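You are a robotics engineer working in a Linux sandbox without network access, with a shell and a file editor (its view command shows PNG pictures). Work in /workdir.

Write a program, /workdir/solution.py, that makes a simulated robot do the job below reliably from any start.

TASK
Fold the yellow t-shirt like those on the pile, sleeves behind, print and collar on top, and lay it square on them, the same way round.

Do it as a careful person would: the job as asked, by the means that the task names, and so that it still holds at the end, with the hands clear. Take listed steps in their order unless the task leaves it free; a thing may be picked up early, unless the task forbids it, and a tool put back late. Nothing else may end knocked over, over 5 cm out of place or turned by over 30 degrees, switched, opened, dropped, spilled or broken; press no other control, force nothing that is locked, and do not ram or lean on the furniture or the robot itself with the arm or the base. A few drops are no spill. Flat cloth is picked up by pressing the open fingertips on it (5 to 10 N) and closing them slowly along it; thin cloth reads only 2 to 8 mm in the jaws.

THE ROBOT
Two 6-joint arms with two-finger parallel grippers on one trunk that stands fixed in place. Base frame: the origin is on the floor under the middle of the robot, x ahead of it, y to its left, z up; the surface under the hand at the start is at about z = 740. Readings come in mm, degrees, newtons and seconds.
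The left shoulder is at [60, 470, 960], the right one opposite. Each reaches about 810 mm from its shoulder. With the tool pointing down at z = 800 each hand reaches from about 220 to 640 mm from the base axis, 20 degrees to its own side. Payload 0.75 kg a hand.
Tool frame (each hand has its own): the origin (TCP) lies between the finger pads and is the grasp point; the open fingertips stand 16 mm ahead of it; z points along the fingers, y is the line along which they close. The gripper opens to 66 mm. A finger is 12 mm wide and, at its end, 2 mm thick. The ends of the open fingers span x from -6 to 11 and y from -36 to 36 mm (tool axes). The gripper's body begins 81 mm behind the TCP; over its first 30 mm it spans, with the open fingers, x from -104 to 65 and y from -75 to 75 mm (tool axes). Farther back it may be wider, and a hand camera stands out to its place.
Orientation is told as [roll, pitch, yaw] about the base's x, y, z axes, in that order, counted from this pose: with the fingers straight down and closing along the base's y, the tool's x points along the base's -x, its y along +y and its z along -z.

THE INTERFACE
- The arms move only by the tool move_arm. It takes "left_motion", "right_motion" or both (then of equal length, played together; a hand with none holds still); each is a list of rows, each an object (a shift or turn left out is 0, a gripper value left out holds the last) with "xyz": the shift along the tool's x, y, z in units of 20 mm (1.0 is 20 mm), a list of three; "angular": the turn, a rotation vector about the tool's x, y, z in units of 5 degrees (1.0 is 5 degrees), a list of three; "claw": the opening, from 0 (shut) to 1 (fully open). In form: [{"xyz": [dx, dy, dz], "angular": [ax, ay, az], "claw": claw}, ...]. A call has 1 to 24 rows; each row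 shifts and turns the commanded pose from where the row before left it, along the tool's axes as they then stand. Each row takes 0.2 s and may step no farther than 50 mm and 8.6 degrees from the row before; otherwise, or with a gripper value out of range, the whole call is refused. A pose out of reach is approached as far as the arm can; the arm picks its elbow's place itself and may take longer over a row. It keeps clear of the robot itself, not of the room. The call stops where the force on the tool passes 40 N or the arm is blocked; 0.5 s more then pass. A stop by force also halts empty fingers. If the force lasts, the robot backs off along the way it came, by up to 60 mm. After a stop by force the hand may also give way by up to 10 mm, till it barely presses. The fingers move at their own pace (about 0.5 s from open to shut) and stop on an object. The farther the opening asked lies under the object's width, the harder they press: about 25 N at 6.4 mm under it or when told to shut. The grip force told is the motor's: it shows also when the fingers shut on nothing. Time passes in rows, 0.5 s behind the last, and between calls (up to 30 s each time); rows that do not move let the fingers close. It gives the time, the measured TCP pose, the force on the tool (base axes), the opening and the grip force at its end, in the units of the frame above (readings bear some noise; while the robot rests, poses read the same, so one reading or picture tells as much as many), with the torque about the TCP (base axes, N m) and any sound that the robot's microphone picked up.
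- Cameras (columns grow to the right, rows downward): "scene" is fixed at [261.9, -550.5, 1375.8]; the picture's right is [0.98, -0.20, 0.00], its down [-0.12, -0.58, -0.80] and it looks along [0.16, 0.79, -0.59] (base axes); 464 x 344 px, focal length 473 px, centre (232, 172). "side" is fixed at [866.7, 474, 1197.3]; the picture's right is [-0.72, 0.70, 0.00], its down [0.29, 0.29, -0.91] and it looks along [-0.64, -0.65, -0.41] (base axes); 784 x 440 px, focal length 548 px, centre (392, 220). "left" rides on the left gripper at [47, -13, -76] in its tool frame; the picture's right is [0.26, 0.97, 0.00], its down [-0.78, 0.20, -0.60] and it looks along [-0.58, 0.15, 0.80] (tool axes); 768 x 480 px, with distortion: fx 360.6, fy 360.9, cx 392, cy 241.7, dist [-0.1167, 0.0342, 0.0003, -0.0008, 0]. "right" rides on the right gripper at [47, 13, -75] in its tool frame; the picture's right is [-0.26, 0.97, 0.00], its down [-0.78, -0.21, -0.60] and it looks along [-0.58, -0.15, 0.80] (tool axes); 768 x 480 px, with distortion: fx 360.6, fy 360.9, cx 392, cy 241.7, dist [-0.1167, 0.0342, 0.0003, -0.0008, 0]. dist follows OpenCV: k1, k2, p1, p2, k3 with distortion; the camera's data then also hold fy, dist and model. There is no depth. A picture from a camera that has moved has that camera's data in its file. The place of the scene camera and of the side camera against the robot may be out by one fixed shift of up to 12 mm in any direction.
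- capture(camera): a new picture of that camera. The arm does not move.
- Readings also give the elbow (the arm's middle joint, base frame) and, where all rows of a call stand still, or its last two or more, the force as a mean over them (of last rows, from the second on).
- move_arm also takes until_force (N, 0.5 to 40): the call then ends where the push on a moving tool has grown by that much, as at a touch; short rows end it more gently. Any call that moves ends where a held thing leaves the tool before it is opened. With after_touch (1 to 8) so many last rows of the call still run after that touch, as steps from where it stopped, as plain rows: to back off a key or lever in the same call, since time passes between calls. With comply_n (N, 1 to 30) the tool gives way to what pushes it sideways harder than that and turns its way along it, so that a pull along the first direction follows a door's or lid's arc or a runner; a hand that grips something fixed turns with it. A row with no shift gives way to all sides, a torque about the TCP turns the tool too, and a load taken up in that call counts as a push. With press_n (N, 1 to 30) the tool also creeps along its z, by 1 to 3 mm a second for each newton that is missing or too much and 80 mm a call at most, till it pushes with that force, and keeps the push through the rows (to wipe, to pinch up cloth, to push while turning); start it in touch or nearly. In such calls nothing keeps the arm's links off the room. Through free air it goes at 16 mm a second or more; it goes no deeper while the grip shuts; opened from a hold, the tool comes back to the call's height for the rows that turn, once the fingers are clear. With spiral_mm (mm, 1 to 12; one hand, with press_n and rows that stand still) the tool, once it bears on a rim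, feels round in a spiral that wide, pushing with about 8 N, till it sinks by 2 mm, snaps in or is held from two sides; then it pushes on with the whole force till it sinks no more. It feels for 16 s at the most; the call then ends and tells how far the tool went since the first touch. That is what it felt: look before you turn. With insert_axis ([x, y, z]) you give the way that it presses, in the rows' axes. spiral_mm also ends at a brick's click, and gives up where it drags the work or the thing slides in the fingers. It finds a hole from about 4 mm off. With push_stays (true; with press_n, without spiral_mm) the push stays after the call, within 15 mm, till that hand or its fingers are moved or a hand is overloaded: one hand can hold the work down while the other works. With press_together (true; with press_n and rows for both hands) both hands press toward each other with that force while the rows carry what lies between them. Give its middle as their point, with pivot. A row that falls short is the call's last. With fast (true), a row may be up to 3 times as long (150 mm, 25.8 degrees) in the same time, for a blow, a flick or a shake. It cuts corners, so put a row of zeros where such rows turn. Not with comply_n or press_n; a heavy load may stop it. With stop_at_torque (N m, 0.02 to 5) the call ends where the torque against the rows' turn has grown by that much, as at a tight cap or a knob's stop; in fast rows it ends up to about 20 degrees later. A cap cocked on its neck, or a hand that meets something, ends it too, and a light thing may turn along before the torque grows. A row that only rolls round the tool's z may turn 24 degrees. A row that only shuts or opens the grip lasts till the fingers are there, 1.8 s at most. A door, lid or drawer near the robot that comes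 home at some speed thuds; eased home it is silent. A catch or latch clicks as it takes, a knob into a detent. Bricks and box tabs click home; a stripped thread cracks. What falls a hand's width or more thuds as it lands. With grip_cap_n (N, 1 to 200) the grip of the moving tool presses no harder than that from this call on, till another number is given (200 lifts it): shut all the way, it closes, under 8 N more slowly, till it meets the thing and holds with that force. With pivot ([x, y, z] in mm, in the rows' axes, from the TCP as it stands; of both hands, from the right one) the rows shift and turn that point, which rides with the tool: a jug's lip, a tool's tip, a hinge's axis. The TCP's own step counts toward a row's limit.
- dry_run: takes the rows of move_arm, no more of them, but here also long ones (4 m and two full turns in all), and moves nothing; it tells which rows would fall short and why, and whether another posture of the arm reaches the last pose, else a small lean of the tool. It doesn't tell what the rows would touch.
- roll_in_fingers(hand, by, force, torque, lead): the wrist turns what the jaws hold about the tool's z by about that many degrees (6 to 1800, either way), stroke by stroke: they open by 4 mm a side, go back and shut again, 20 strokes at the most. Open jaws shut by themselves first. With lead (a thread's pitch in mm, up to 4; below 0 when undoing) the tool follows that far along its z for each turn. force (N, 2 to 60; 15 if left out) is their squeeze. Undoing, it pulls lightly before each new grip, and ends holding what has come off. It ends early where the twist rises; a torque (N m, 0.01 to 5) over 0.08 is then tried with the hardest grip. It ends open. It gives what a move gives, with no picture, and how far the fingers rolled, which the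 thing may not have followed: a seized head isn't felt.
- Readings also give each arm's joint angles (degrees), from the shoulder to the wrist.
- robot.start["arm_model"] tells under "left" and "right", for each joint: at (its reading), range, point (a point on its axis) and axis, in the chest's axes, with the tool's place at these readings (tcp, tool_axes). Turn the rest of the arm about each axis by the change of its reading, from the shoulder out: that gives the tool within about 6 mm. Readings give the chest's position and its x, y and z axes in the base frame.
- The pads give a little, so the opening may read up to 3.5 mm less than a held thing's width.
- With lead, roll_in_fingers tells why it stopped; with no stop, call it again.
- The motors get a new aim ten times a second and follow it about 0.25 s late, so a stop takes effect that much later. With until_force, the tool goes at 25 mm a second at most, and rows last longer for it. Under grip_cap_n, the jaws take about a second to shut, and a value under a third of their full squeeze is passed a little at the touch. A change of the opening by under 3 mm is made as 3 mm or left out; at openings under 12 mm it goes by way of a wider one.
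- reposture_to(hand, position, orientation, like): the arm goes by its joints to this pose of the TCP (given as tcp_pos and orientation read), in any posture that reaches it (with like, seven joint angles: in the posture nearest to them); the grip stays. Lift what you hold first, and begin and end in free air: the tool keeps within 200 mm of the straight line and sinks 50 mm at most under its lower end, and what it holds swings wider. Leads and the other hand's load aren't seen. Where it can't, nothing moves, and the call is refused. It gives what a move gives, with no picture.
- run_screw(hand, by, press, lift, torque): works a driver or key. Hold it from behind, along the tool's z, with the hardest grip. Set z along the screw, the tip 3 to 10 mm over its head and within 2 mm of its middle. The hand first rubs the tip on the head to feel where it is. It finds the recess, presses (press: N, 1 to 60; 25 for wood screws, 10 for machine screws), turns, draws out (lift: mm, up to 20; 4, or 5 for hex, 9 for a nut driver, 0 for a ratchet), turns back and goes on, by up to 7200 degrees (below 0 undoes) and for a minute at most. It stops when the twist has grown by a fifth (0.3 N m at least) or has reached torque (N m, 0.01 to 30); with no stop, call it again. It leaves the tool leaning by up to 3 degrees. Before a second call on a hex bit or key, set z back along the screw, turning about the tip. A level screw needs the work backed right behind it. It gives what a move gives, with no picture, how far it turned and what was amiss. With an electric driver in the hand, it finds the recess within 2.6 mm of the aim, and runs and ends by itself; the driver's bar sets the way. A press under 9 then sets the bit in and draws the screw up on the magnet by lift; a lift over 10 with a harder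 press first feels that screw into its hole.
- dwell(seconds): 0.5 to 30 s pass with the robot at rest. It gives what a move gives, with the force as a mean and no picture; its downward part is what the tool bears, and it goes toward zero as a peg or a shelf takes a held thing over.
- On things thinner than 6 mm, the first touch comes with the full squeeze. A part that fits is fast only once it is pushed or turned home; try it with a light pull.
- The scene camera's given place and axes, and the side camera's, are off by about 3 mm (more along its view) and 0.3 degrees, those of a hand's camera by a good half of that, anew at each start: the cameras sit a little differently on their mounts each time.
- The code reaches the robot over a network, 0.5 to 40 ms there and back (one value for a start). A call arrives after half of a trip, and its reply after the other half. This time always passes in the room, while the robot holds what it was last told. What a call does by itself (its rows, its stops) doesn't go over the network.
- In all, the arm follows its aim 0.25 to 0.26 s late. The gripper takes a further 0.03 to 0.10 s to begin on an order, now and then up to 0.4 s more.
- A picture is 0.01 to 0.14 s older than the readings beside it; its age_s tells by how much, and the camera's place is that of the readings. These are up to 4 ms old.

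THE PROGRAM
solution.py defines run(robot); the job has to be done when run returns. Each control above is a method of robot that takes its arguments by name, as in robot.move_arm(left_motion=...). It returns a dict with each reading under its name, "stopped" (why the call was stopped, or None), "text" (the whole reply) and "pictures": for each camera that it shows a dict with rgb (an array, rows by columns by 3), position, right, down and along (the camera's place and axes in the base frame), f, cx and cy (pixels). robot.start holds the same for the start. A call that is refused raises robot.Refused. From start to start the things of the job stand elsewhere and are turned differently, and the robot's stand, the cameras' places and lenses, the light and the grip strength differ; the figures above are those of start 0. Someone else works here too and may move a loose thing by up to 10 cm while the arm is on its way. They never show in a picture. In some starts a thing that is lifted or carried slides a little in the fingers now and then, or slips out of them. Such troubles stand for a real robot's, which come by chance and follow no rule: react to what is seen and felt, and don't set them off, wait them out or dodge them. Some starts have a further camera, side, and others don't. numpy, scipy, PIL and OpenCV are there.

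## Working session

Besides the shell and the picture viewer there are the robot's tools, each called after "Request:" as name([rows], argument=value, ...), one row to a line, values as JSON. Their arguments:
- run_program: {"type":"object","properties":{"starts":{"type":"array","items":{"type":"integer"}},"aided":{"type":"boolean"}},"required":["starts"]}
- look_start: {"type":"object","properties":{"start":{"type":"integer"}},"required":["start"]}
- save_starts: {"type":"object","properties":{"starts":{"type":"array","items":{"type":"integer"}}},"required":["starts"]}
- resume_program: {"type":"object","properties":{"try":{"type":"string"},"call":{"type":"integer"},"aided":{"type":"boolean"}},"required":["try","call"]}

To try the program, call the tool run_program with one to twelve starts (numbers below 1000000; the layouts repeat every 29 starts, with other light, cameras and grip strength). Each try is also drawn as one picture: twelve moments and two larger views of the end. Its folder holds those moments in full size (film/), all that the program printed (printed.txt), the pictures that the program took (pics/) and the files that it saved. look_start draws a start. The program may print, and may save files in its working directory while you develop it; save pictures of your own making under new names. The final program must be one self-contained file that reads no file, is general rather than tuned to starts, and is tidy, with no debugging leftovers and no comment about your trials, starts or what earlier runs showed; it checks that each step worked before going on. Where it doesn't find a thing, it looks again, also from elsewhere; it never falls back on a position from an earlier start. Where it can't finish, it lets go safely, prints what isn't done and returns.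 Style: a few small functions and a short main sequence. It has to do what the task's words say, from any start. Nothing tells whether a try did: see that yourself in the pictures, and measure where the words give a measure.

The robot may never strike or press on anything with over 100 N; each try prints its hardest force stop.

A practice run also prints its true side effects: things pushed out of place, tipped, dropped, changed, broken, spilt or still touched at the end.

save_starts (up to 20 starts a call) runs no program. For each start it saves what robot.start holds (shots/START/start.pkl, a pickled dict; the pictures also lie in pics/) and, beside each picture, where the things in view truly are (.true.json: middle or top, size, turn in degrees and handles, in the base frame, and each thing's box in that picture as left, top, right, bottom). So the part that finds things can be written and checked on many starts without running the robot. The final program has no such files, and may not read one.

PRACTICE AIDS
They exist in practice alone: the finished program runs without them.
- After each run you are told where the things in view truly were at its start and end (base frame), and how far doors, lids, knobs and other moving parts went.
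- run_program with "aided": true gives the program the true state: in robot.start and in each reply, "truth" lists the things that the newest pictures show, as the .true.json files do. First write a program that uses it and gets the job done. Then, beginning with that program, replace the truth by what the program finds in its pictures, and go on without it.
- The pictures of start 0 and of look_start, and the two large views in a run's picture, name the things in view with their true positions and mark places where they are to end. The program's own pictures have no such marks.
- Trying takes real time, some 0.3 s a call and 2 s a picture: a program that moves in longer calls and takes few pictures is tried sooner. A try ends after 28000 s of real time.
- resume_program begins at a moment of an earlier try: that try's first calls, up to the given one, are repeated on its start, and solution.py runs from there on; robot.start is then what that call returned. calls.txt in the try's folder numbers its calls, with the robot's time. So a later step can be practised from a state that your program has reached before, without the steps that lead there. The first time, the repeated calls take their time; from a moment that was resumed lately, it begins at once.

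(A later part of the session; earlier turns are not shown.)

```bash
cd /workdir; wc -l src/*.py; cat src/c_job.py
```

```text
  217 src/a_move.py
  325 src/b_see.py
  462 src/c_job.py
   95 src/dbg.py
    6 src/exp.py
 1105 total

# ---------------------------------------------------------------- handling cloth

def set_down(arms, poses, openings, press):
    """Brings the open fingertips down to these touching poses and past them, allowing for the arms' lag."""
    arms.swift({hand: raised(p, 90) for hand, p in poses.items()}, openings)
    arms.go({hand: raised(p, 28) for hand, p in poses.items()}, step=32)
    lag = {hand: np.r_[(arms.sent[hand] - arms.measured(hand))[:3].clip(-12, 12), 0, 0, 0] for hand in poses}
    arms.go({hand: raised(p + lag[hand], -press) for hand, p in poses.items()}, step=16)


class Bite(NamedTuple):
    """Where the jaws are centred, the direction in which they close, the way into the cloth, and their opening."""
    place: complex
    along: complex
    inward: complex
    opening: float
    tilt: float = 0
    top: float = 0
    dip: float = 0


def take(arms, bites, press=3, thickness=1):
    """Pinches the cloth with each hand; one that holds less than this thickness tries again farther in."""
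    poses, empty = {}, list(bites)
    for attempt in range(3):
        for hand in empty:
            bite = bites[hand]
            poses[hand] = closing(hand, bite.place + 7 * attempt * bite.inward, bite.along, bite.tilt, bite.top)
            poses[hand][3:5] += bite.dip * np.array([bite.inward.real, bite.inward.imag])
        try:
            set_down(arms, {hand: poses[hand] for hand in empty}, {hand: bites[hand].opening for hand in empty}, press + 2 * attempt)
            arms.grip(empty, 0, grip_cap_n=25)
        except Setback:
            arms.go({hand: raised(arms.goal[hand], 2) for hand in empty})
            arms.grip(empty, 0, grip_cap_n=25)
        empty = [hand for hand in bites if not arms.holds(hand, thickness)]
        if not empty:
            break
    check(all(map(arms.holds, bites)), "the fingers found no hold on the cloth")
    return poses


def carry(arms, paths, step=48):
    arms.go(paths, step)
    check(all(map(arms.holds, paths)), "the cloth slipped out of the fingers")


def let_go(arms, hands, away, opening=28):
    """Opens the fingers, draws them out of the cloth by this shift and lifts them."""
    arms.grip(hands, opening)
    arms.go({hand: [shifted(arms.goal[hand], away, up) for up in (28, 95)] for hand in hands}, step=[25, 40])


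def lay(arms, ends, yaws, drop, starts):
    """Lifts the shirt by both hands, sets its lower edge down far off and draws it flat towards the robot."""
    lift, draw = {}, {}
    for hand, end, yaw, x in zip(HANDS, ends, yaws, starts):
        now, far = arms.goal[hand], complex(x, end.imag)
        lift[hand] = [pose(flat(now), max(160, now[2] - TABLE), now[5]),
                      pose((flat(now) + far) / 2 - 40, drop + 20, yaw, 10), pose(far, drop + 45, yaw, 20)]
        draw[hand] = [pose(far, drop + 15, yaw, 20), pose(end + 60, 85, yaw, 22), pose(end, 24, yaw, 22)]
    carry(arms, lift)
    carry(arms, draw)


def nudge(arms, hand, place, shift, turn):
    """Slides and turns the folded shirt with the open fingertips pressed on its middle."""
    yaw = outward(hand, place + shift / 2) - turn / 2
    path = [touching(hand, place + k * shift, yaw + k * turn) for k in (0, 1)]
    tilt = max(abs(flat(p[3:])) for p in path)
    path = [touching(hand, place + k * shift, yaw + k * turn, tilt) for k in np.linspace(0, 1, 4)]
    set_down(arms, {hand: path[0]}, None, 0)
    lag = arms.goal[hand] - path[0]
    arms.go({hand: [p + lag for p in path[1:]]}, step=20, turn=6)
    arms.go({hand: raised(arms.goal[hand], 80)})


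def put_down(arms):
    """Lays whatever the hands still hold stretched out on the free part of the table."""
    keeper = next(filter(arms.holds, HANDS), None)
    for hand in sorted(HANDS, key=lambda hand: hand == keeper):
        with suppress(Setback):
            if hand == keeper:
                now, way = arms.goal[hand], (400 - 20j, 410 + 310j) if hand == "left" else (380 + 150j, 420 - 20j)
                arms.go({hand: [pose(flat(now), max(330, now[2] - TABLE), now[5]),
                                *(pose(place, height, outward(hand, place)) for place, height in zip(way, (440, 60)))]})
        with suppress(Setback):
            if arms.goal[hand][2] < TABLE + 450 or arms.holds(hand):
                let_go(arms, [hand], 0j, 50)
            arms.swift({hand: viewpoint(hand, SURVEY[hand])})


# ---------------------------------------------------------------- the job

FOLD, NEAR_X = 112, 308
LEFT, FAR, RIGHT = 105, 0, -105


def hem_place(eyes, wanted):
    """The y nearest to the wanted one at which the hem stays clear of the pile and the collar on the table."""
    corners = eyes.pile.frame.world((np.array([1, -1]) * LENGTH + 1j * WIDTH) / 2)
    return max(min(wanted, eyes.left_edge - 481), corners.imag.max() + 30)


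def within_reach(places):
    return abs(places - flat(SHOULDER["left"])) < 715


def loose_end(mask, way):
    """A bite on the corner of the shirt that sticks out this way."""
    line, middle = outline(mask), GRID[mask].mean()
    line = line[within_reach(line)]
    check(len(line), "the shirt is out of reach")
    end = line[(.6 * abs(line - middle) + .4 * ((line - middle) / heading(way)).real).argmax()]
    line = line[abs(line - end) < 75]
    out = unit(line.mean() - middle) * heading(25 * np.sign(way))
    return Bite(farthest(line, out) - 23 * out, 1j * out, -out, 52)


def cuff(mask):
    """A bite on the end of a sleeve that sticks out of the doubled-up shirt, or None."""
    origins, axes, misfits = matches(outline(mask), CUFF)
    places = origins + axes * (52 - 20j)
    i = np.where(within_reach(places), misfits, np.inf).argmin()
    note("cuff", misfits[i], np.round(places[i]), area(mask))
    if misfits[i] < 6.3 and 55000 < area(mask) < 105000:
        return Bite(places[i], axes[i], -1j * axes[i], 52)


def end_to_hang_by(eyes, ways):
    """A bite on a sleeve's end if one shows, else on a corner in the next of these ways."""
    eyes.look(**SURVEY)
    mask = eyes.shirt()[0]
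    return cuff(mask) or loose_end(mask, next(ways))


def shoulder_bite(frame):
    return Bite(frame.world(50 + 1j * FOLD), 1j * frame.axis, frame.axis, 40)


def trail(arms, eyes, bite):
    """Hangs the shirt from this bite so that its lowest corner trails on the table; gives a bite on that corner."""
    for _ in range(3):
        take(arms, {"left": bite})
        arms.swift({"right": viewpoint("right", SURVEY["right"])})
        carry(arms, {"left": [pose(400 + 100j, 260, -47), pose(380 - 20j, 630, -57, 70 * heading(-57))]})
        carry(arms, {"left": [pose(place, height, outward("left", place), lean * heading(outward("left", place)))
                              for place, height, lean in ((380 - 10j, 540, 66), (385 + 100j, 450, 55), (395 + 240j, 360, 42), (400 + 370j, 300, 32))]})
        eyes.look(scene=False, right=SURVEY["right"])
        cloth = np.concatenate([[], *(GRID[mask] for mask in eyes.loose_cloth(eyes.top(), 1500) if GRID[mask].imag.max() > 60)])
        note("tail", cloth.imag.min(initial=np.inf))
        if cloth.imag.min(initial=np.inf) < 150:
            end = farthest(cloth, heading(-82))
            tip = cloth[(abs(cloth.imag - end.imag - 17) < 8) & (abs(cloth.real - end.real) < 55)]
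            return Bite(tip.mean() if len(tip) else end + 17j, 1, 1j, 52)
        put_down(arms)
        bite = end_to_hang_by(eyes, iter([RIGHT]))
    raise Setback("the shirt's lowest corner did not come to lie on the table")


def spread(arms, eyes, bite):
    """Lays the shirt out between this bite and the corner opposite to it, which stays held."""
    bite = trail(arms, eyes, bite)
    take(arms, {"right": bite})
    y, span = hem_place(eyes, -170), np.clip(534 - .8 * bite.place.imag, 440, 530)
    lay(arms, (NEAR_X + 1j * (y + span), NEAR_X + 1j * y), (-90, 90), 300, (660, 660))
    let_go(arms, ["left"], 0j, 66)
    return y


def lay_out(arms, eyes):
    """Lays the shirt flat with its collar to the left; tells whether its front is up."""
    ways = cycle((RIGHT, RIGHT, FAR))
    for _ in range(8):
        eyes.look(left=480 + 1j * (spread(arms, eyes, end_to_hang_by(eyes, ways)) + 290))
        mask, printed = eyes.shirt()
        frame, clear = collar(outline(mask))
        note("diagonal", clear, printed, bearing(frame.axis), area(mask))
        if clear and abs(bearing(frame.axis * heading(133))) < 15 and area(mask) > 97000:
            yaw = take(arms, {"left": shoulder_bite(frame)})["left"][5] - bearing(frame.axis) - 90
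            y = hem_place(eyes, -70 if printed else -130)
            lay(arms, (NEAR_X + 20 + 1j * (y + 410), NEAR_X + 1j * y), (yaw, 90), 400, (780, 690))
            let_go(arms, HANDS, -28 + 0j)
            return not printed
        let_go(arms, ["right"], 0j)
    raise Setback("the collar did not come to lie open")


def near_edge(line, frame):
    """The frame at the collar that runs along the near edge, that edge's distance from it, and its waviness."""
    z = frame.local(line)
    edge = z[(z.real > 70) & (z.real < 410) & (z.imag < z.imag.min() + 110)]
    check(len(edge) > 20, "the near edge does not show")
    fit = np.polyfit(edge.real, edge.imag, 1)
    return Frame(frame.origin, frame.axis * heading(np.degrees(fit[0]))), -fit[1], np.ptp(edge.imag - np.polyval(fit, edge.real))


def fold_near_side(arms, eyes, front_up):
    """Turns the shirt over by its far fold line until it lies on its front with the near side folded in."""
    for turns in range(6):
        eyes.look(**SURVEY)
        mask, printed = eyes.shirt()
        line, front_up = outline(mask), front_up or printed
        frame, clear = collar(line)
        check(clear, "the collar does not show")
        along, half, waviness = near_edge(line, frame)
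        corner = farthest(line, along.axis * heading(35))
        z = along.local(corner)
        note("flat", front_up, np.round(frame.origin), bearing(frame.axis), bearing(along.axis), half, waviness, np.round(z))
        if turns and not front_up and 80 < half < 128 and waviness < 30 and 430 < z.real < 510 and 205 < half + z.imag < 300:
            return line, along, half
        check(abs(z) > 430 and z.imag > 40, "the hem does not lie open")
        hem = np.roll(line, -abs(line - corner).argmin())[:26]
        inward = -1j * unit(hem[-1] - hem[5])
        inset = int(np.interp(z.imag, (40, 110), (5, 18)))
        poses = take(arms, {"left": shoulder_bite(frame), "right": Bite(hem[inset] + 12 * inward, inward, inward, 54)})
        yaws = poses["left"][5] - bearing(frame.axis) - 90, poses["right"][5] - bearing(-inward) - 90
        y = hem_place(eyes, -70 if front_up else -130) + 31
        lay(arms, (NEAR_X + 1j * (y + 399), NEAR_X + 1j * y), yaws, 365, (790, 690))
        let_go(arms, HANDS, -28 + 0j)
        front_up = not front_up
    raise Setback("the near side did not fold straight")


def fold_far_side(arms, eyes, line, frame, half):
    """Carries the far sleeve and the far corner of the hem over onto the back, so that the strip narrows to the hem."""
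    outs = {"left": frame.axis * heading(105), "right": frame.axis * heading(45)}
    corners = {hand: farthest(line, out) for hand, out in outs.items()}
    poses = take(arms, {hand: Bite(corners[hand] - 8 * out, out, -out, 40) for hand, out in outs.items()})
    hem, shoulder = frame.local(corners["right"]), 1j * min(222 - half, 124)
    end = complex(hem.real, max(hem.imag - 88, 152 - half))
    frame = Frame(frame.world(shoulder), frame.axis * unit(end - shoulder))
    paths = {}
    for hand, height, yaw in ("left", 40, -90), ("right", 28, 90):
        z = frame.local(corners[hand] - 22 * outs[hand])
        landing = z.imag - 8 if hand == "left" else z.imag + 6
        paths[hand] = [pose(frame.world(z - .5j * (z.imag + landing) * (1 - np.cos(k * np.pi))),
                            26 + k * (height - 26) + .6 * z.imag * np.sin(k * np.pi),
                            poses[hand][5] + k * (yaw - poses[hand][5]), 45j * k * frame.axis) for k in np.linspace(.2, 1, 5)]
    carry(arms, paths)
    let_go(arms, HANDS, -45j * frame.axis, 34)


def fold_hem(arms, eyes):
    """Draws the strip in by its hem and lays the hem on the shoulders."""
    eyes.look(**SURVEY)
    mask = eyes.shirt()[0]
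    frame, length, width, bulge = strip = box(mask, 1j)
    z = frame.local(outline(mask))
    hem, shoulders = (z.imag[abs(z.real - at) < 15] for at in (25 - length / 2, length / 2 - 75))
    note("strip", np.round(frame.origin), bearing(frame.axis), strip[1:], np.ptp(hem), np.ptp(shoulders))
    check(420 < length < 510 and 160 < width < 235 and bulge < 45, "the sides are not folded square")
    start, end = (frame.world(complex(at, (sides.min() + sides.max()) / 2)) for at, sides in ((-length / 2, hem), (length / 2 - 75, shoulders)))
    axis, half = unit(end - start), np.ptp(hem) / 2 - 13
    frame = Frame(start, axis)
    way = (15, 120), (-75, 262), (10, 230), (105, 180), (172, 110), (205, 60)
    take(arms, {hand: Bite(frame.world(13 - 1j * side * half), 1j * axis, axis * heading(45 * side), 44, tilt)
                for hand, side, tilt in (("left", 1, 44), ("right", -1, 35))}, thickness=1.7)
    paths = {}
    for hand, side, sag, tilts in ("left", -1, 15, (45, 55, 50, 50, 55, 55)), ("right", 1, 5, (25, 35, 30, 20, 10, 0)):
        paths[hand] = [pose(frame.world(complex(ahead, side * half - 6 * (ahead > 20))),
                            height + sag * (height > 200), bearing(side * axis), tilt * side * axis)
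                       for (ahead, height), tilt in zip(way, tilts)]
    carry(arms, paths, 35)
    let_go(arms, HANDS, 25 * axis, 36)


def folded(eyes, axis):
    """The rectangle of the folded shirt on the table."""
    found = box(eyes.shirt()[0], axis)
    note("bundle", np.round(found.frame.origin), bearing(found.frame.axis), found[1:])
    check(abs(found.length - LENGTH) < 50 and abs(found.width - WIDTH) < 45 and found.bulge < 45,
          "the shirt is not folded to the pile's size")
    return found


def awkwardness(pile):
    """By how much a pile standing there lies outside what both hands can cover."""
    reach = [abs(pile.world(z) - flat(SHOULDER["left"])) - most for z, most in ((140 + 58j, 745), (-108 + 58j, 660))]
    return np.maximum([*reach, 295 - pile.world(-108 + 58j).real, 2 * abs(bearing(pile.axis) - 8) - 24], 0).sum(0)


def working_place(pile):
    """A place for the pile that both hands reach and that one curved push from the side leads to."""
    travel, slant, bend = np.meshgrid(np.arange(0, 440, 8), np.arange(-12, 13, 3), np.linspace(-.16, .16, 17))
    places = Frame(pile.origin + 1j * pile.axis * travel * heading(slant + bend * travel / 2), pile.axis * heading(bend * travel))
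    cost = awkwardness(places) + travel / 30 + np.maximum(places.origin.imag + 160, 0) / 3 + abs(slant) / 2 + 20 * abs(bend)
    return Frame(places.origin.flat[cost.argmin()], places.axis.flat[cost.argmin()])


def turn_shirt(arms, eyes, beside):
    """Turns the folded shirt until its collar points at the robot, clear of this place of the pile."""
    goal = Frame(complex(390, min(beside.world(30 + 107j).imag + 176, 138)), heading(170))
    frame = Frame(430 + 60j, 1j)
    for _ in range(4):
        eyes.look(left=frame.origin)
        frame = folded(eyes, frame.axis).frame
        shift, turn = goal.origin - frame.origin, bearing(goal.axis / frame.axis)
        if abs(shift) < 32 and shift.imag < 15 and abs(turn) < 22 and abs(frame.world(-110 + 55j) - flat(SHOULDER["right"])) < 712:
            return frame
        nudge(arms, "left", frame.origin, 1.05 * shift, 1.12 * turn)
        frame = goal
    raise Setback("the shirt did not turn")


def push(arms, start, end, clearance):
    """Pushes the pile along an arc, with both fingertips where the line of its drag meets its side."""
    turn, chord = bearing(end.axis / start.axis), end.origin - start.origin
    way = chord / start.axis / heading(turn / 2)
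    side = -np.sign(way.imag)
    offset = (88 ** 2 * np.radians(turn) + side * WIDTH / 2 * way.real) / way.imag
    contact = complex(np.clip(offset, -70, 70), side * (WIDTH / 2 - 2))
    path = []
    for k, gap in (0, 42), *((k, 0) for k in np.linspace(0, 1, 7)):
        frame = Frame(start.origin + k * chord * heading((k - 1) * turn / 2), start.axis * heading(k * turn))
        path.append(touching("right", frame.world(contact + 1j * side * gap), bearing(frame.axis) - 90 * side, 14, clearance))
    arms.swift({"right": raised(path[0], 100)})
    try:
        arms.go({"right": path}, step=24)
    finally:
        arms.go({"right": [shifted(arms.goal["right"], 25j * side * end.axis, up) for up in (15, 125)]}, step=40)


def slide_pile(arms, eyes, goal, attempt, laden=False):
    """Pushes the pile towards this place, a little higher up with each attempt, and looks where it has got to."""
    with suppress(Setback):
        push(arms, eyes.pile.frame, goal, 3 + 3 * attempt)
        eyes.pile = eyes.pile._replace(frame=goal)
    eyes.locate_pile(laden)


def fetch_pile(arms, eyes):
    """Slides the pile within reach of both hands."""
    for attempt in range(4):
        place = working_place(eyes.pile.frame)
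        note("fetch", np.round(place.origin), bearing(place.axis), awkwardness(eyes.pile.frame), awkwardness(place))
        if awkwardness(eyes.pile.frame) < 25 or abs(place.origin - eyes.pile.frame.origin) < 20:
            break
        slide_pile(arms, eyes, place, attempt)
    check(awkwardness(eyes.pile.frame) < 70, "the pile did not come within reach")
    return eyes.pile.frame


def return_pile(arms, eyes, home):
    """Slides the pile back; it may stay turned a little where that lets the push run straighter."""
    for attempt in range(4):
        pile = eyes.pile.frame
        note("return", np.round(home.local(pile.origin)), bearing(pile.axis / home.axis))
        if abs(pile.local(home.origin).imag) < 22:
            break
        slant = wrap(bearing((home.origin - pile.origin) / (pile.axis + home.axis)) + 90, 180)
        turn = np.clip(2 * (slant - np.clip(slant, -5, 5)), -12, 12)
        slide_pile(arms, eyes, Frame(home.origin, home.axis * heading(turn + 3)), attempt, True)
    eyes.way_home = Frame(eyes.pile.frame.local(home.origin), home.axis / eyes.pile.frame.axis)


def lay_on_pile(arms, shirt, pile):
    """Lifts the shirt by its fold, hangs its collar over the pile's far edge and draws it flat."""
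    frame, length, _, _ = shirt
    half, tilt, fold, sides = 58, 38, 12 - length / 2, {"left": -1, "right": 1}
    poses = take(arms, {hand: Bite(frame.world(complex(fold, side * half)), frame.axis, frame.axis, 52, tilt, dip=6)
                        for hand, side in sides.items()}, press=4, thickness=2.4)
    turn = bearing(-pile.axis / frame.axis)

    def over_pile(hand, ahead, height, lean):
        out = -1j * sides[hand] * pile.axis
        return pose(pile.world(ahead - 3j) + (half + 4) * out, PILE_HEIGHT + height, poses[hand][5] + turn, lean * pile.axis - tilt * out)

    lift = {hand: [pose(frame.world(complex(fold - ahead, side * (half + 4))), height, poses[hand][5], -1j * tilt * side * frame.axis)
                   for ahead, height in ((10, 60), (20, 180), (15, 290))] + [over_pile(hand, 140, 262, 15)] for hand, side in sides.items()}
    carry(arms, lift, [48, 48, 48, 36])
    arms.robot.dwell(seconds=1)
    # The thicker a bite is, the more cloth unfolds behind the fingers when they open.
    gathered = {hand: np.clip(arms.reply[hand + "_gripper_width"], 3, 8.5) - 5.5 for hand in HANDS}
    draw = {}
    for hand in HANDS:
        extra = 4.5 * (gathered[hand] + np.mean([*gathered.values()]))
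        way = (130, 228 - extra / 2, 15), (85, 215 - extra / 2, 20), (10 + extra / 2, 162 - extra / 2, 20), (extra - 62, 75, 20)
        draw[hand] = [over_pile(hand, *point) for point in (*way, (extra - 100 + .4 * np.clip(length - 236, -15, 25), 26, 20))]
    carry(arms, draw, 35)
    arms.grip(HANDS, 15)
    arms.go({hand: shifted(arms.goal[hand], -16 * pile.axis, 8) for hand in HANDS}, step=10)
    let_go(arms, HANDS, -16 * pile.axis, 36)


def smooth(arms, pile):
    """Strokes out the ridge that the bites have left by the fold."""
    stroke = (-70, 120), (-70, 60), (-72, 26), (-86, 26), (-88, 50), (-92, 120)
    paths = {hand: [pose(pile.world(complex(ahead, 52 * side)), PILE_HEIGHT + height, bearing(-1j * side * pile.axis), (15 - 38j * side) * pile.axis)
                    for ahead, height in stroke] for hand, side in (("left", 1), ("right", -1))}
    arms.swift({hand: path[0] for hand, path in paths.items()}, dict.fromkeys(HANDS, 14))
    arms.go({hand: path[1:] for hand, path in paths.items()}, step=[30, 12, 10, 20, 40])


def misfit(eyes, pile):
    """How far the shirt is from lying square on the pile, judged from both sides by its print and its outline."""
    eyes.look(scene=False, left=pile.origin, right=pile.origin)
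    tops = [Top([view], PILE_HEIGHT + 15, eyes.left_edge) for view in eyes.views]
    cloth = np.any([top.cloth for top in tops], 0) & np.all([top.cloth | ~top.seen for top in tops], 0)
    masks = patches(cloth & (abs(GRID - pile.origin) < 300))
    rings = [pile.local(ring) for top in tops for mask in masks[:1] for ring in [top.ring(mask)] if ring]
    check(rings and not eyes.loose_cloth(eyes.top(PILE_HEIGHT), 12000), "the shirt does not lie on the pile with its print up")
    z, found, ring = pile.local(outline(masks[0])), box(masks[0], pile.axis), np.mean(rings)
    note("on pile", np.round(ring), np.round(rings[0] - rings[-1]), z.real.min(), z.real.max(), z.imag.min(), z.imag.max(), bearing(found.frame.axis / pile.axis), found[1:])
    return max(abs(z.real).max() - LENGTH / 2, abs(z.imag).max() - WIDTH / 2, found.width - WIDTH, 1.8 * found.bulge,
               .85 * abs(ring.real - 2), abs(ring.imag), .85 * abs(ring.imag - pile.local(found.frame.origin).imag),
               3 * abs(bearing(found.frame.axis / pile.axis)))


def take_off(arms, eyes, pile):
    """Moves the shirt from the pile, or from beside it, to the free part of the table."""
    if not any(map(arms.holds, HANDS)):
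        eyes.look(**SURVEY)
        beside = eyes.loose_cloth(eyes.top(), 8000)
        on_top = Bite(pile.world(-75 + 45j), pile.axis, pile.axis, 52, top=PILE_HEIGHT)
        with suppress(Setback):
            take(arms, {"left": loose_end(beside[0], LEFT) if beside else on_top})
    put_down(arms)


def stack(arms, eyes, tolerance):
    """Slides the pile within reach of both hands, lays the shirt on it, and slides it back; gives the misfit."""
    frame = turn_shirt(arms, eyes, working_place(eyes.locate_pile()))
    pile = eyes.locate_pile()
    home = Frame(pile.world(eyes.way_home.origin), pile.axis * eyes.way_home.axis)
    note("home", np.round(home.origin), bearing(home.axis))
    try:
        place = fetch_pile(arms, eyes)
        eyes.look(left=frame.origin + 40j)
        lay_on_pile(arms, folded(eyes, frame.axis), place)
        smooth(arms, place)
        off = misfit(eyes, place)
        note("misfit", off, tolerance)
        check(off < tolerance, "the shirt does not lie square on the pile")
        return off
    except Setback:
        take_off(arms, eyes, eyes.pile.frame)
        eyes.locate_pile()
        raise
    finally:
        return_pile(arms, eyes, home)


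def run(robot):
    arms, eyes = Arms(robot), None
    for tolerance in 22, 23, 24, 25, 25, 25, 30, 45:
        try:
            eyes = eyes or Eyes(robot, arms)
            eyes.locate_pile()
            front_up = lay_out(arms, eyes)
            fold_far_side(arms, eyes, *fold_near_side(arms, eyes, front_up))
            fold_hem(arms, eyes)
            square = stack(arms, eyes, tolerance) < 25
            print("The shirt lies folded on the pile." if square else "Not done: the shirt lies on the pile, but not square.")
            if abs(eyes.way_home.origin) > 50:
                print("Not done: the pile is not back in its place.")
            return
        except (Setback, IndexError, ValueError) as setback:
            print("Setback:", setback)
            put_down(arms)
    print("Not done: the shirt is not folded on the pile.")
```

```bash
cd /workdir; cat src/a_move.py; cat src/dbg.py; cat tmp/build.py; cat tmp/ed.py
```

```text
"""Folds the t-shirt like those on the pile and lays it on them.

Places on the table are complex numbers x + iy (mm), angles are degrees, heights count from the table's top.
A pose is [x, y, z, lean towards x, lean towards y, yaw]; the fingers close across the yaw.
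"""
from contextlib import suppress
from itertools import cycle
from typing import NamedTuple

import cv2
import numpy as np
from scipy import ndimage
from scipy.optimize import least_squares
from scipy.spatial.transform import Rotation

TABLE = 740.0
LENGTH, WIDTH, PILE_HEIGHT = 244, 215, 41
HANDS = ("left", "right")
SHOULDER = {"left": np.array([60., 470, 960]), "right": np.array([60., -470, 960])}
DOWN = np.diag([-1., 1, -1])


class Setback(Exception):
    """A step did not work."""


def check(condition, complaint):
    if not condition:
        raise Setback(complaint)


def heading(angle):
    return np.exp(1j * np.radians(angle))


def bearing(z):
    return np.angle(z, deg=True)


def unit(z):
    return z / (abs(z) + 1e-9)


def wrap(angle, period=360):
    return (angle + period / 2) % period - period / 2


def flat(points):
    return points[..., 0] + 1j * points[..., 1]


class Frame(NamedTuple):
    """A place and a direction on the table."""
    origin: complex
    axis: complex

    def world(self, z):
        return self.origin + self.axis * z

    def local(self, z):
        return (z - self.origin) / self.axis


# ---------------------------------------------------------------- moving

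def pose(place, height, yaw, lean=0j):
    return np.array([place.real, place.imag, TABLE + height, lean.real, lean.imag, yaw])


def shifted(p, shift, up):
    return p + [shift.real, shift.imag, up, 0, 0, 0]


def raised(p, up):
    return shifted(p, 0j, up)


def rotation(p):
    lean = Rotation.from_rotvec([p[4], -p[3], 0], degrees=True)
    return (lean * Rotation.from_euler("z", p[5], degrees=True)).as_matrix() @ DOWN


def outward(hand, place):
    return bearing(place - flat(SHOULDER[hand]))


def slack(hand, position, leans):
    """How far inside the arm's range the tool is at this position, for each of these leans."""
    leans = np.radians(np.atleast_2d(leans))
    tilt = np.linalg.norm(leans, axis=1)
    tool = np.c_[leans * np.sinc(tilt / np.pi)[:, None], -np.cos(tilt)]
    wrist = position - 200 * tool - SHOULDER[hand]
    radius, span = abs(flat(wrist)), np.linalg.norm(wrist, axis=1)
    slope, bend = np.arctan2(radius, wrist[:, 2]), np.arccos(np.minimum(span / 606, 1))
    along = (tool[:, 2] + 1j * (flat(tool) / unit(flat(wrist))).real) * np.exp(-1j * (slope + bend))
    pitch = np.degrees(np.arccos(np.clip(along.real, -1, 1)))
    return np.min([595 - span, 2 * (78.8 - np.degrees(slope - bend)), 2 * (120 - pitch), 100 * along.imag - 12], axis=0)


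def reachable(hand, p):
    """The pose, leaning more or less far away from the shoulder and drawn back towards it as the arm needs."""
    out = heading(outward(hand, flat(p)))
    way = np.array([out.real, out.imag])
    leans = np.linspace([p[3:5]] * 2, np.outer((110, -10), way), 220).reshape(-1, 2)
    for back in range(0, 100, 3):
        position = p[:3] - back * np.r_[way, 0]
        room = np.minimum(slack(hand, position, leans), 0)
        if room.max() == 0:
            break
    return np.r_[position, leans[room.argmax()], p[5]]


def touching(hand, place, yaw, tilt=0, top=0):
    """The pose with both fingertips on a surface round this place, tilted as far as the arm needs."""
    for lean in sorted(range(47), key=lambda lean: abs(lean - tilt)):
        p = pose(place, top, yaw, lean * heading(yaw))
        axes = rotation(p)
        p[:2] -= (axes @ [5, 0, 16])[:2]
        p[2] -= min((axes @ [x, 0, 16])[2] for x in (-6, 11))
        if slack(hand, p[:3], p[3:5])[0] >= 0:
            break
    return p


def closing(hand, place, along, tilt, top):
    """The touching pose that closes as nearly along this direction as the arm can."""
    out = outward(hand, place)
    bias = -25 if hand == "left" else 25
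    off = wrap(bearing(along) + 90 - out - bias, 180) + bias
    for cut in range(0, 120, 5):
        p = touching(hand, place, out + np.sign(off) * max(abs(off) - cut, 0), tilt, top)
        if slack(hand, p[:3], p[3:5])[0] >= 0:
            return p
    raise Setback(f"the {hand} hand does not reach the cloth")


def viewpoint(hand, place):
    """A pose whose camera sees this place from above, between the open fingers."""
    side = 1 if hand == "left" else -1
    at = complex(np.clip(place.real + 90, 480, 560), np.clip(place.imag + 215 * side, -690, 690))
    out = outward(hand, at)
    return pose(at, 530, out - 160 * side, 36 * heading(out))


class Arms:
    """Moves the hands along lists of poses."""

    def __init__(self, robot):
        self.robot, self.reply = robot, robot.start
        self.goal = {hand: self.measured(hand) for hand in HANDS}
        self.sent = dict(self.goal)

    def measured(self, hand):
        position = np.array(self.reply[hand + "_tcp_pos"], float)
        axes = Rotation.from_euler("xyz", self.reply[hand + "_orientation"], degrees=True).as_matrix() @ DOWN
        lean = unit(flat(axes[:, 2])) * np.degrees(np.arccos(np.clip(-axes[2, 2], -1, 1)))
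        p = np.r_[position, lean.real, lean.imag, 0]
        out = outward(hand, flat(p))
        p[5] = out + wrap(-bearing(flat((rotation(p).T @ axes)[:, 0])) - out)
        return p

    def rows(self, legs, step, turn):
        """Equally many rows for each hand, from the first pose of its leg to the second."""
        paths = {hand: np.array([self.sent[hand], *(reachable(hand, p) for p in np.linspace(*leg, 13)[1:])])
                 for hand, leg in legs.items()}
        cost = np.zeros(12)
        for path in paths.values():
            turns = Rotation.from_matrix([rotation(p).T @ rotation(q) for p, q in zip(path, path[1:])])
            shifts = np.linalg.norm(np.diff(path[:, :3], axis=0), axis=1)
            cost = np.max([cost, shifts / step, np.degrees(turns.magnitude()) / turn], axis=0)
        time = np.r_[0, np.cumsum(cost + 1e-6)]
        ticks = np.linspace(0, time[-1], int(time[-1]) + 2)
        rows = {}
        for hand, path in paths.items():
            self.goal[hand], self.sent[hand] = legs[hand][1], path[-1]
            path = np.array([np.interp(ticks, time, column) for column in path.T]).T
            rows[hand] = [{"xyz": list(rotation(p).T @ (q - p)[:3] / 20),
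                           "angular": list(Rotation.from_matrix(rotation(p).T @ rotation(q)).as_rotvec(True) / 5)}
                          for p, q in zip(path, path[1:])]
        return rows

    def call(self, rows, **options):
        """Plays the rows; tells whether the arms could follow them all."""
        try:
            self.reply = self.robot.move_arm(**{hand + "_motion": rows[hand] for hand in rows}, **options)
        except self.robot.Refused as refusal:
            self.reply = dict(self.reply, stopped=str(refusal))
        short = self.reply["stopped"] or "out of reach" in self.reply["text"]
        for hand in rows if short else ():
            self.goal[hand] = self.sent[hand] = self.measured(hand)
        check(not self.reply["stopped"], self.reply["stopped"])
        return not short

    def go(self, paths, step=48, turn=8, opening=None, retries=2, **options):
        """paths gives each moving hand a pose or a list of poses; step may be a list, one for each leg."""
        paths = {hand: np.atleast_2d(path) for hand, path in paths.items()}
        rows = {hand: [] for hand in paths}
        for i, size in enumerate(np.broadcast_to(step, max(map(len, paths.values())))):
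            legs = {hand: (self.goal[hand], path[min(i, len(path) - 1)]) for hand, path in paths.items()}
            for hand, leg in self.rows(legs, size, turn).items():
                rows[hand] += leg if opening is None else [dict(row, claw=opening[hand] / 66) for row in leg]
        for i in range(0, max(map(len, rows.values())), 24):
            if not self.call({hand: rows[hand][i:i + 24] for hand in rows}, **options):
                if max(np.linalg.norm((path[-1] - self.goal[hand])[:3]) for hand, path in paths.items()) > 30:
                    check(retries, "a pose is out of reach")
                    self.go({hand: path[-1] for hand, path in paths.items()}, np.max(step), turn, opening, retries - 1, **options)
                return

    def swift(self, paths, opening=None):
        self.go(paths, step=90, turn=22, opening=opening or dict.fromkeys(paths, 66), fast=True)

    def grip(self, hands, opening, **options):
        self.call({hand: [{"claw": opening / 66}] for hand in hands}, **options)

    def holds(self, hand, thickness=1):
        return thickness < self.reply[hand + "_gripper_width"] < 24



# ================================================================ development only
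import time as _time, traceback as _tb
np.set_printoptions(suppress=True, precision=1, linewidth=200)
_LOG = open("log.txt", "w")
VAR = dict(attempts=5, until=200, cap=1e9, smooth=0, shots=())
_S = dict(t=0, n=0, k=0)
def _f(a):
    if isinstance(a, (float, np.floating)): return f"{a:.1f}"
    if isinstance(a, tuple): return "(" + " ".join(map(_f, a)) + ")"
    return str(a)
def note(*a):
    print(f"{_S['t']:.0f}s #{_S['n']}", *map(_f, a), file=_LOG, flush=True)
class _Robot:
    def __init__(s, r): s.r, s.start, s.Refused = r, r.start, r.Refused
    def move_arm(s, **k):
        L = s.r.move_arm(**k); _S['t'] = L['t']; _S['n'] += 1
        if L['t'] > VAR['cap']: raise _Enough
        extra = [l for l in L['text'].split('\n') if l and ':' not in l[:32] and 'joints allow' not in l]
        if L['stopped'] or extra: note("!!", L['stopped'], extra)
        return L
    def dwell(s, **k): _S['n'] += 1; return s.r.dwell(**k)
    def capture(s, camera):
        L = s.r.capture(camera=camera); _S['n'] += 1
        for t in L.get('truth') or []:
            if 'own_corners' in t: _S['truth'] = t
            elif 'size' in t: _S.setdefault('pile', {})[t['centre'][2]] = (t['centre'][:2], t['yaw'] + 90)
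        return L
_call = Arms.call
def _logged(s, rows, **o):
    ok = _call(s, rows, **o)
    for h in rows:
        note("  .", h, len(rows[h]), s.sent[h].round(), "err", (s.measured(h) - s.sent[h])[:3].round(), "F", np.round(s.reply[h + "_force"]), "w", s.reply[h + "_gripper_width"])
    if (VAR['shots'] == 1 or _S.get('step') in VAR['shots']) and any(map(s.holds, HANDS)):
        for c in 'scene', 'side':
            if c in s.robot.start['pictures']: s.robot.capture(c)
    return ok
Arms.call = _logged
def _save(eyes):
    im = np.zeros((*SHAPE, 3), np.uint8); best = np.zeros(SHAPE)
    for v in eyes.views:
        c, steep, _ = v.from_above(6); u = steep > best; best[u] = steep[u]; im[u] = np.clip(np.exp(c[u]) - 3, 0, 255)
    _S['k'] += 1
    cv2.imwrite(f"top{_S['k']:02d}_{_S.get('step')}.png", im[..., ::-1])
    t = _S.pop('truth', None)
    note("LOOK", _S['k'], _S.get('step'), "fix", [v.fix.round(2).tolist() for v in eyes.views])
    if t: note("  truth", {k: v for k, v in t.items() if k not in ("name", "box")}, _S.pop('pile', []))
_look = Eyes.look
def _looked(s, *a, **k):
    _look(s, *a, **k); _save(s)
Eyes.look = _looked
class _Enough(Exception): pass
def _wrap(name):
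    f = globals()[name]
    def g(*a, **k):
        old = _S.get('step'); _S['step'] = name; note("STEP", name)
        if name == 'locate_pile': _save(a[0]); note('left edge', a[0].left_edge)
        try: return f(*a, **k)
        except Setback as e: note("SETBACK", name, e); raise
        finally:
            _S['step'] = old
            if name == 'spread' and old == 'lay_out' and _S['t'] > VAR['until'] + 60: raise _Enough
    globals()[name] = g
for _n in "spread lay_out fold_near_side fold_far_side fold_hem stack turn_shirt return_pile slide_pile lay_on_pile misfit take_off put_down".split(): _wrap(_n)
_run = run
def resumed(robot):
    r = _Robot(robot); r.start = dict(robot.start, pictures={})
    for n in "scene", "side":
        try: r.start['pictures'][n] = r.capture(n)['pictures'][n]
        except Exception: pass
    q = open('/workdir/tmp/queue.txt').read().split('\n'); open('/workdir/tmp/queue.txt', 'w').write('\n'.join(q[1:])); note('EXP', q[0])
    arms = Arms(r); import re, glob
    for hand in HANDS:  # the commanded pose of the earlier try
        for f in glob.glob('/workdir/runs/' + q[0].split('#')[1].strip() + '*/log.txt'):
            P = [np.array(m.split(), float) for m in re.findall(r'\. ' + hand + r' \d+ \[([^]]*)\] err \[([^]]*)\]', open(f).read()) for m in [m[0] + ' ' + m[1]]]
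            p = min(P, key=lambda p: np.linalg.norm(p[:3] + p[6:] - arms.goal[hand][:3]))
            note('sync', hand, p, arms.goal[hand]); arms.goal[hand] = arms.sent[hand] = p[:6]
    eyes = Eyes(r, arms)
    globals().update(arms=arms, eyes=eyes, robot=r)
    try: exec(open('/workdir/src/exp.py').read() + '\n' + q[0], globals())
    except Setback as e: print('Setback', e)
def run(robot):
    note("clock", _time.strftime('%H:%M:%S'))
    if robot.start.get('t', 0) > 1:
        try: resumed(robot)
        except _Enough: pass
        except Exception: note("CRASH", _tb.format_exc()); print('crash')
        return note("END", _time.strftime('%H:%M:%S'))
    key = round(robot.start['left_tcp_pos'][0] + 1000 * robot.start['left_tcp_pos'][1])
    VAR.update(_VARIANTS.get(key, {}) or _RANDOM[key % len(_RANDOM)]); note("VAR", VAR)
    try: _run(_Robot(robot))
    except _Enough: pass
    except Exception: note("CRASH", _tb.format_exc()); print('crash')
    note("END", _time.strftime('%H:%M:%S'))
# build.py final "key=val,.." | build.py "s1,s2:key=val" "*:key=val" ...
import sys,pickle,re,ast
src=''.join(open(f'/workdir/src/{f}.py').read() for f in ('a_move','b_see','c_job'))
if sys.argv[1:2]==['final']:
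    src=re.sub(r'^ *note\(.*\)\n','',src,flags=re.M)
    assert 'VAR' not in src and 'note(' not in src
    ast.parse(src)
else:
    V={}; R=[]
    for a in sys.argv[1:]:
        ss,d=a.split(':',1); d=eval(f'dict({d})')
        if ss=='*': R.append(d); continue
        for s in ss.split(','):
            p=pickle.load(open(f'/workdir/shots/{s}/start.pkl','rb'))['left_tcp_pos']; V[round(p[0]+1000*p[1])]=d
    src+=open('/workdir/src/dbg.py').read()+f'_VARIANTS = {V!r}\n_RANDOM = {R or [{}]!r}\n'
open('/workdir/solution.py','w').write(src)
def sub(f,a,b,n=1):
    s=open(f).read(); assert s.count(a)>=1,(f,a); open(f,'w').write(s.replace(a,b) if n==0 else s.replace(a,b,n))
def cut(f,a,b,new):
    s=open(f).read(); i=s.index(a); j=s.index(b,i) if b else len(s); open(f,'w').write(s[:i]+new+s[j:])
A,B,C,D=(f'/workdir/src/{n}.py' for n in ('a_move','b_see','c_job','dbg'))
```

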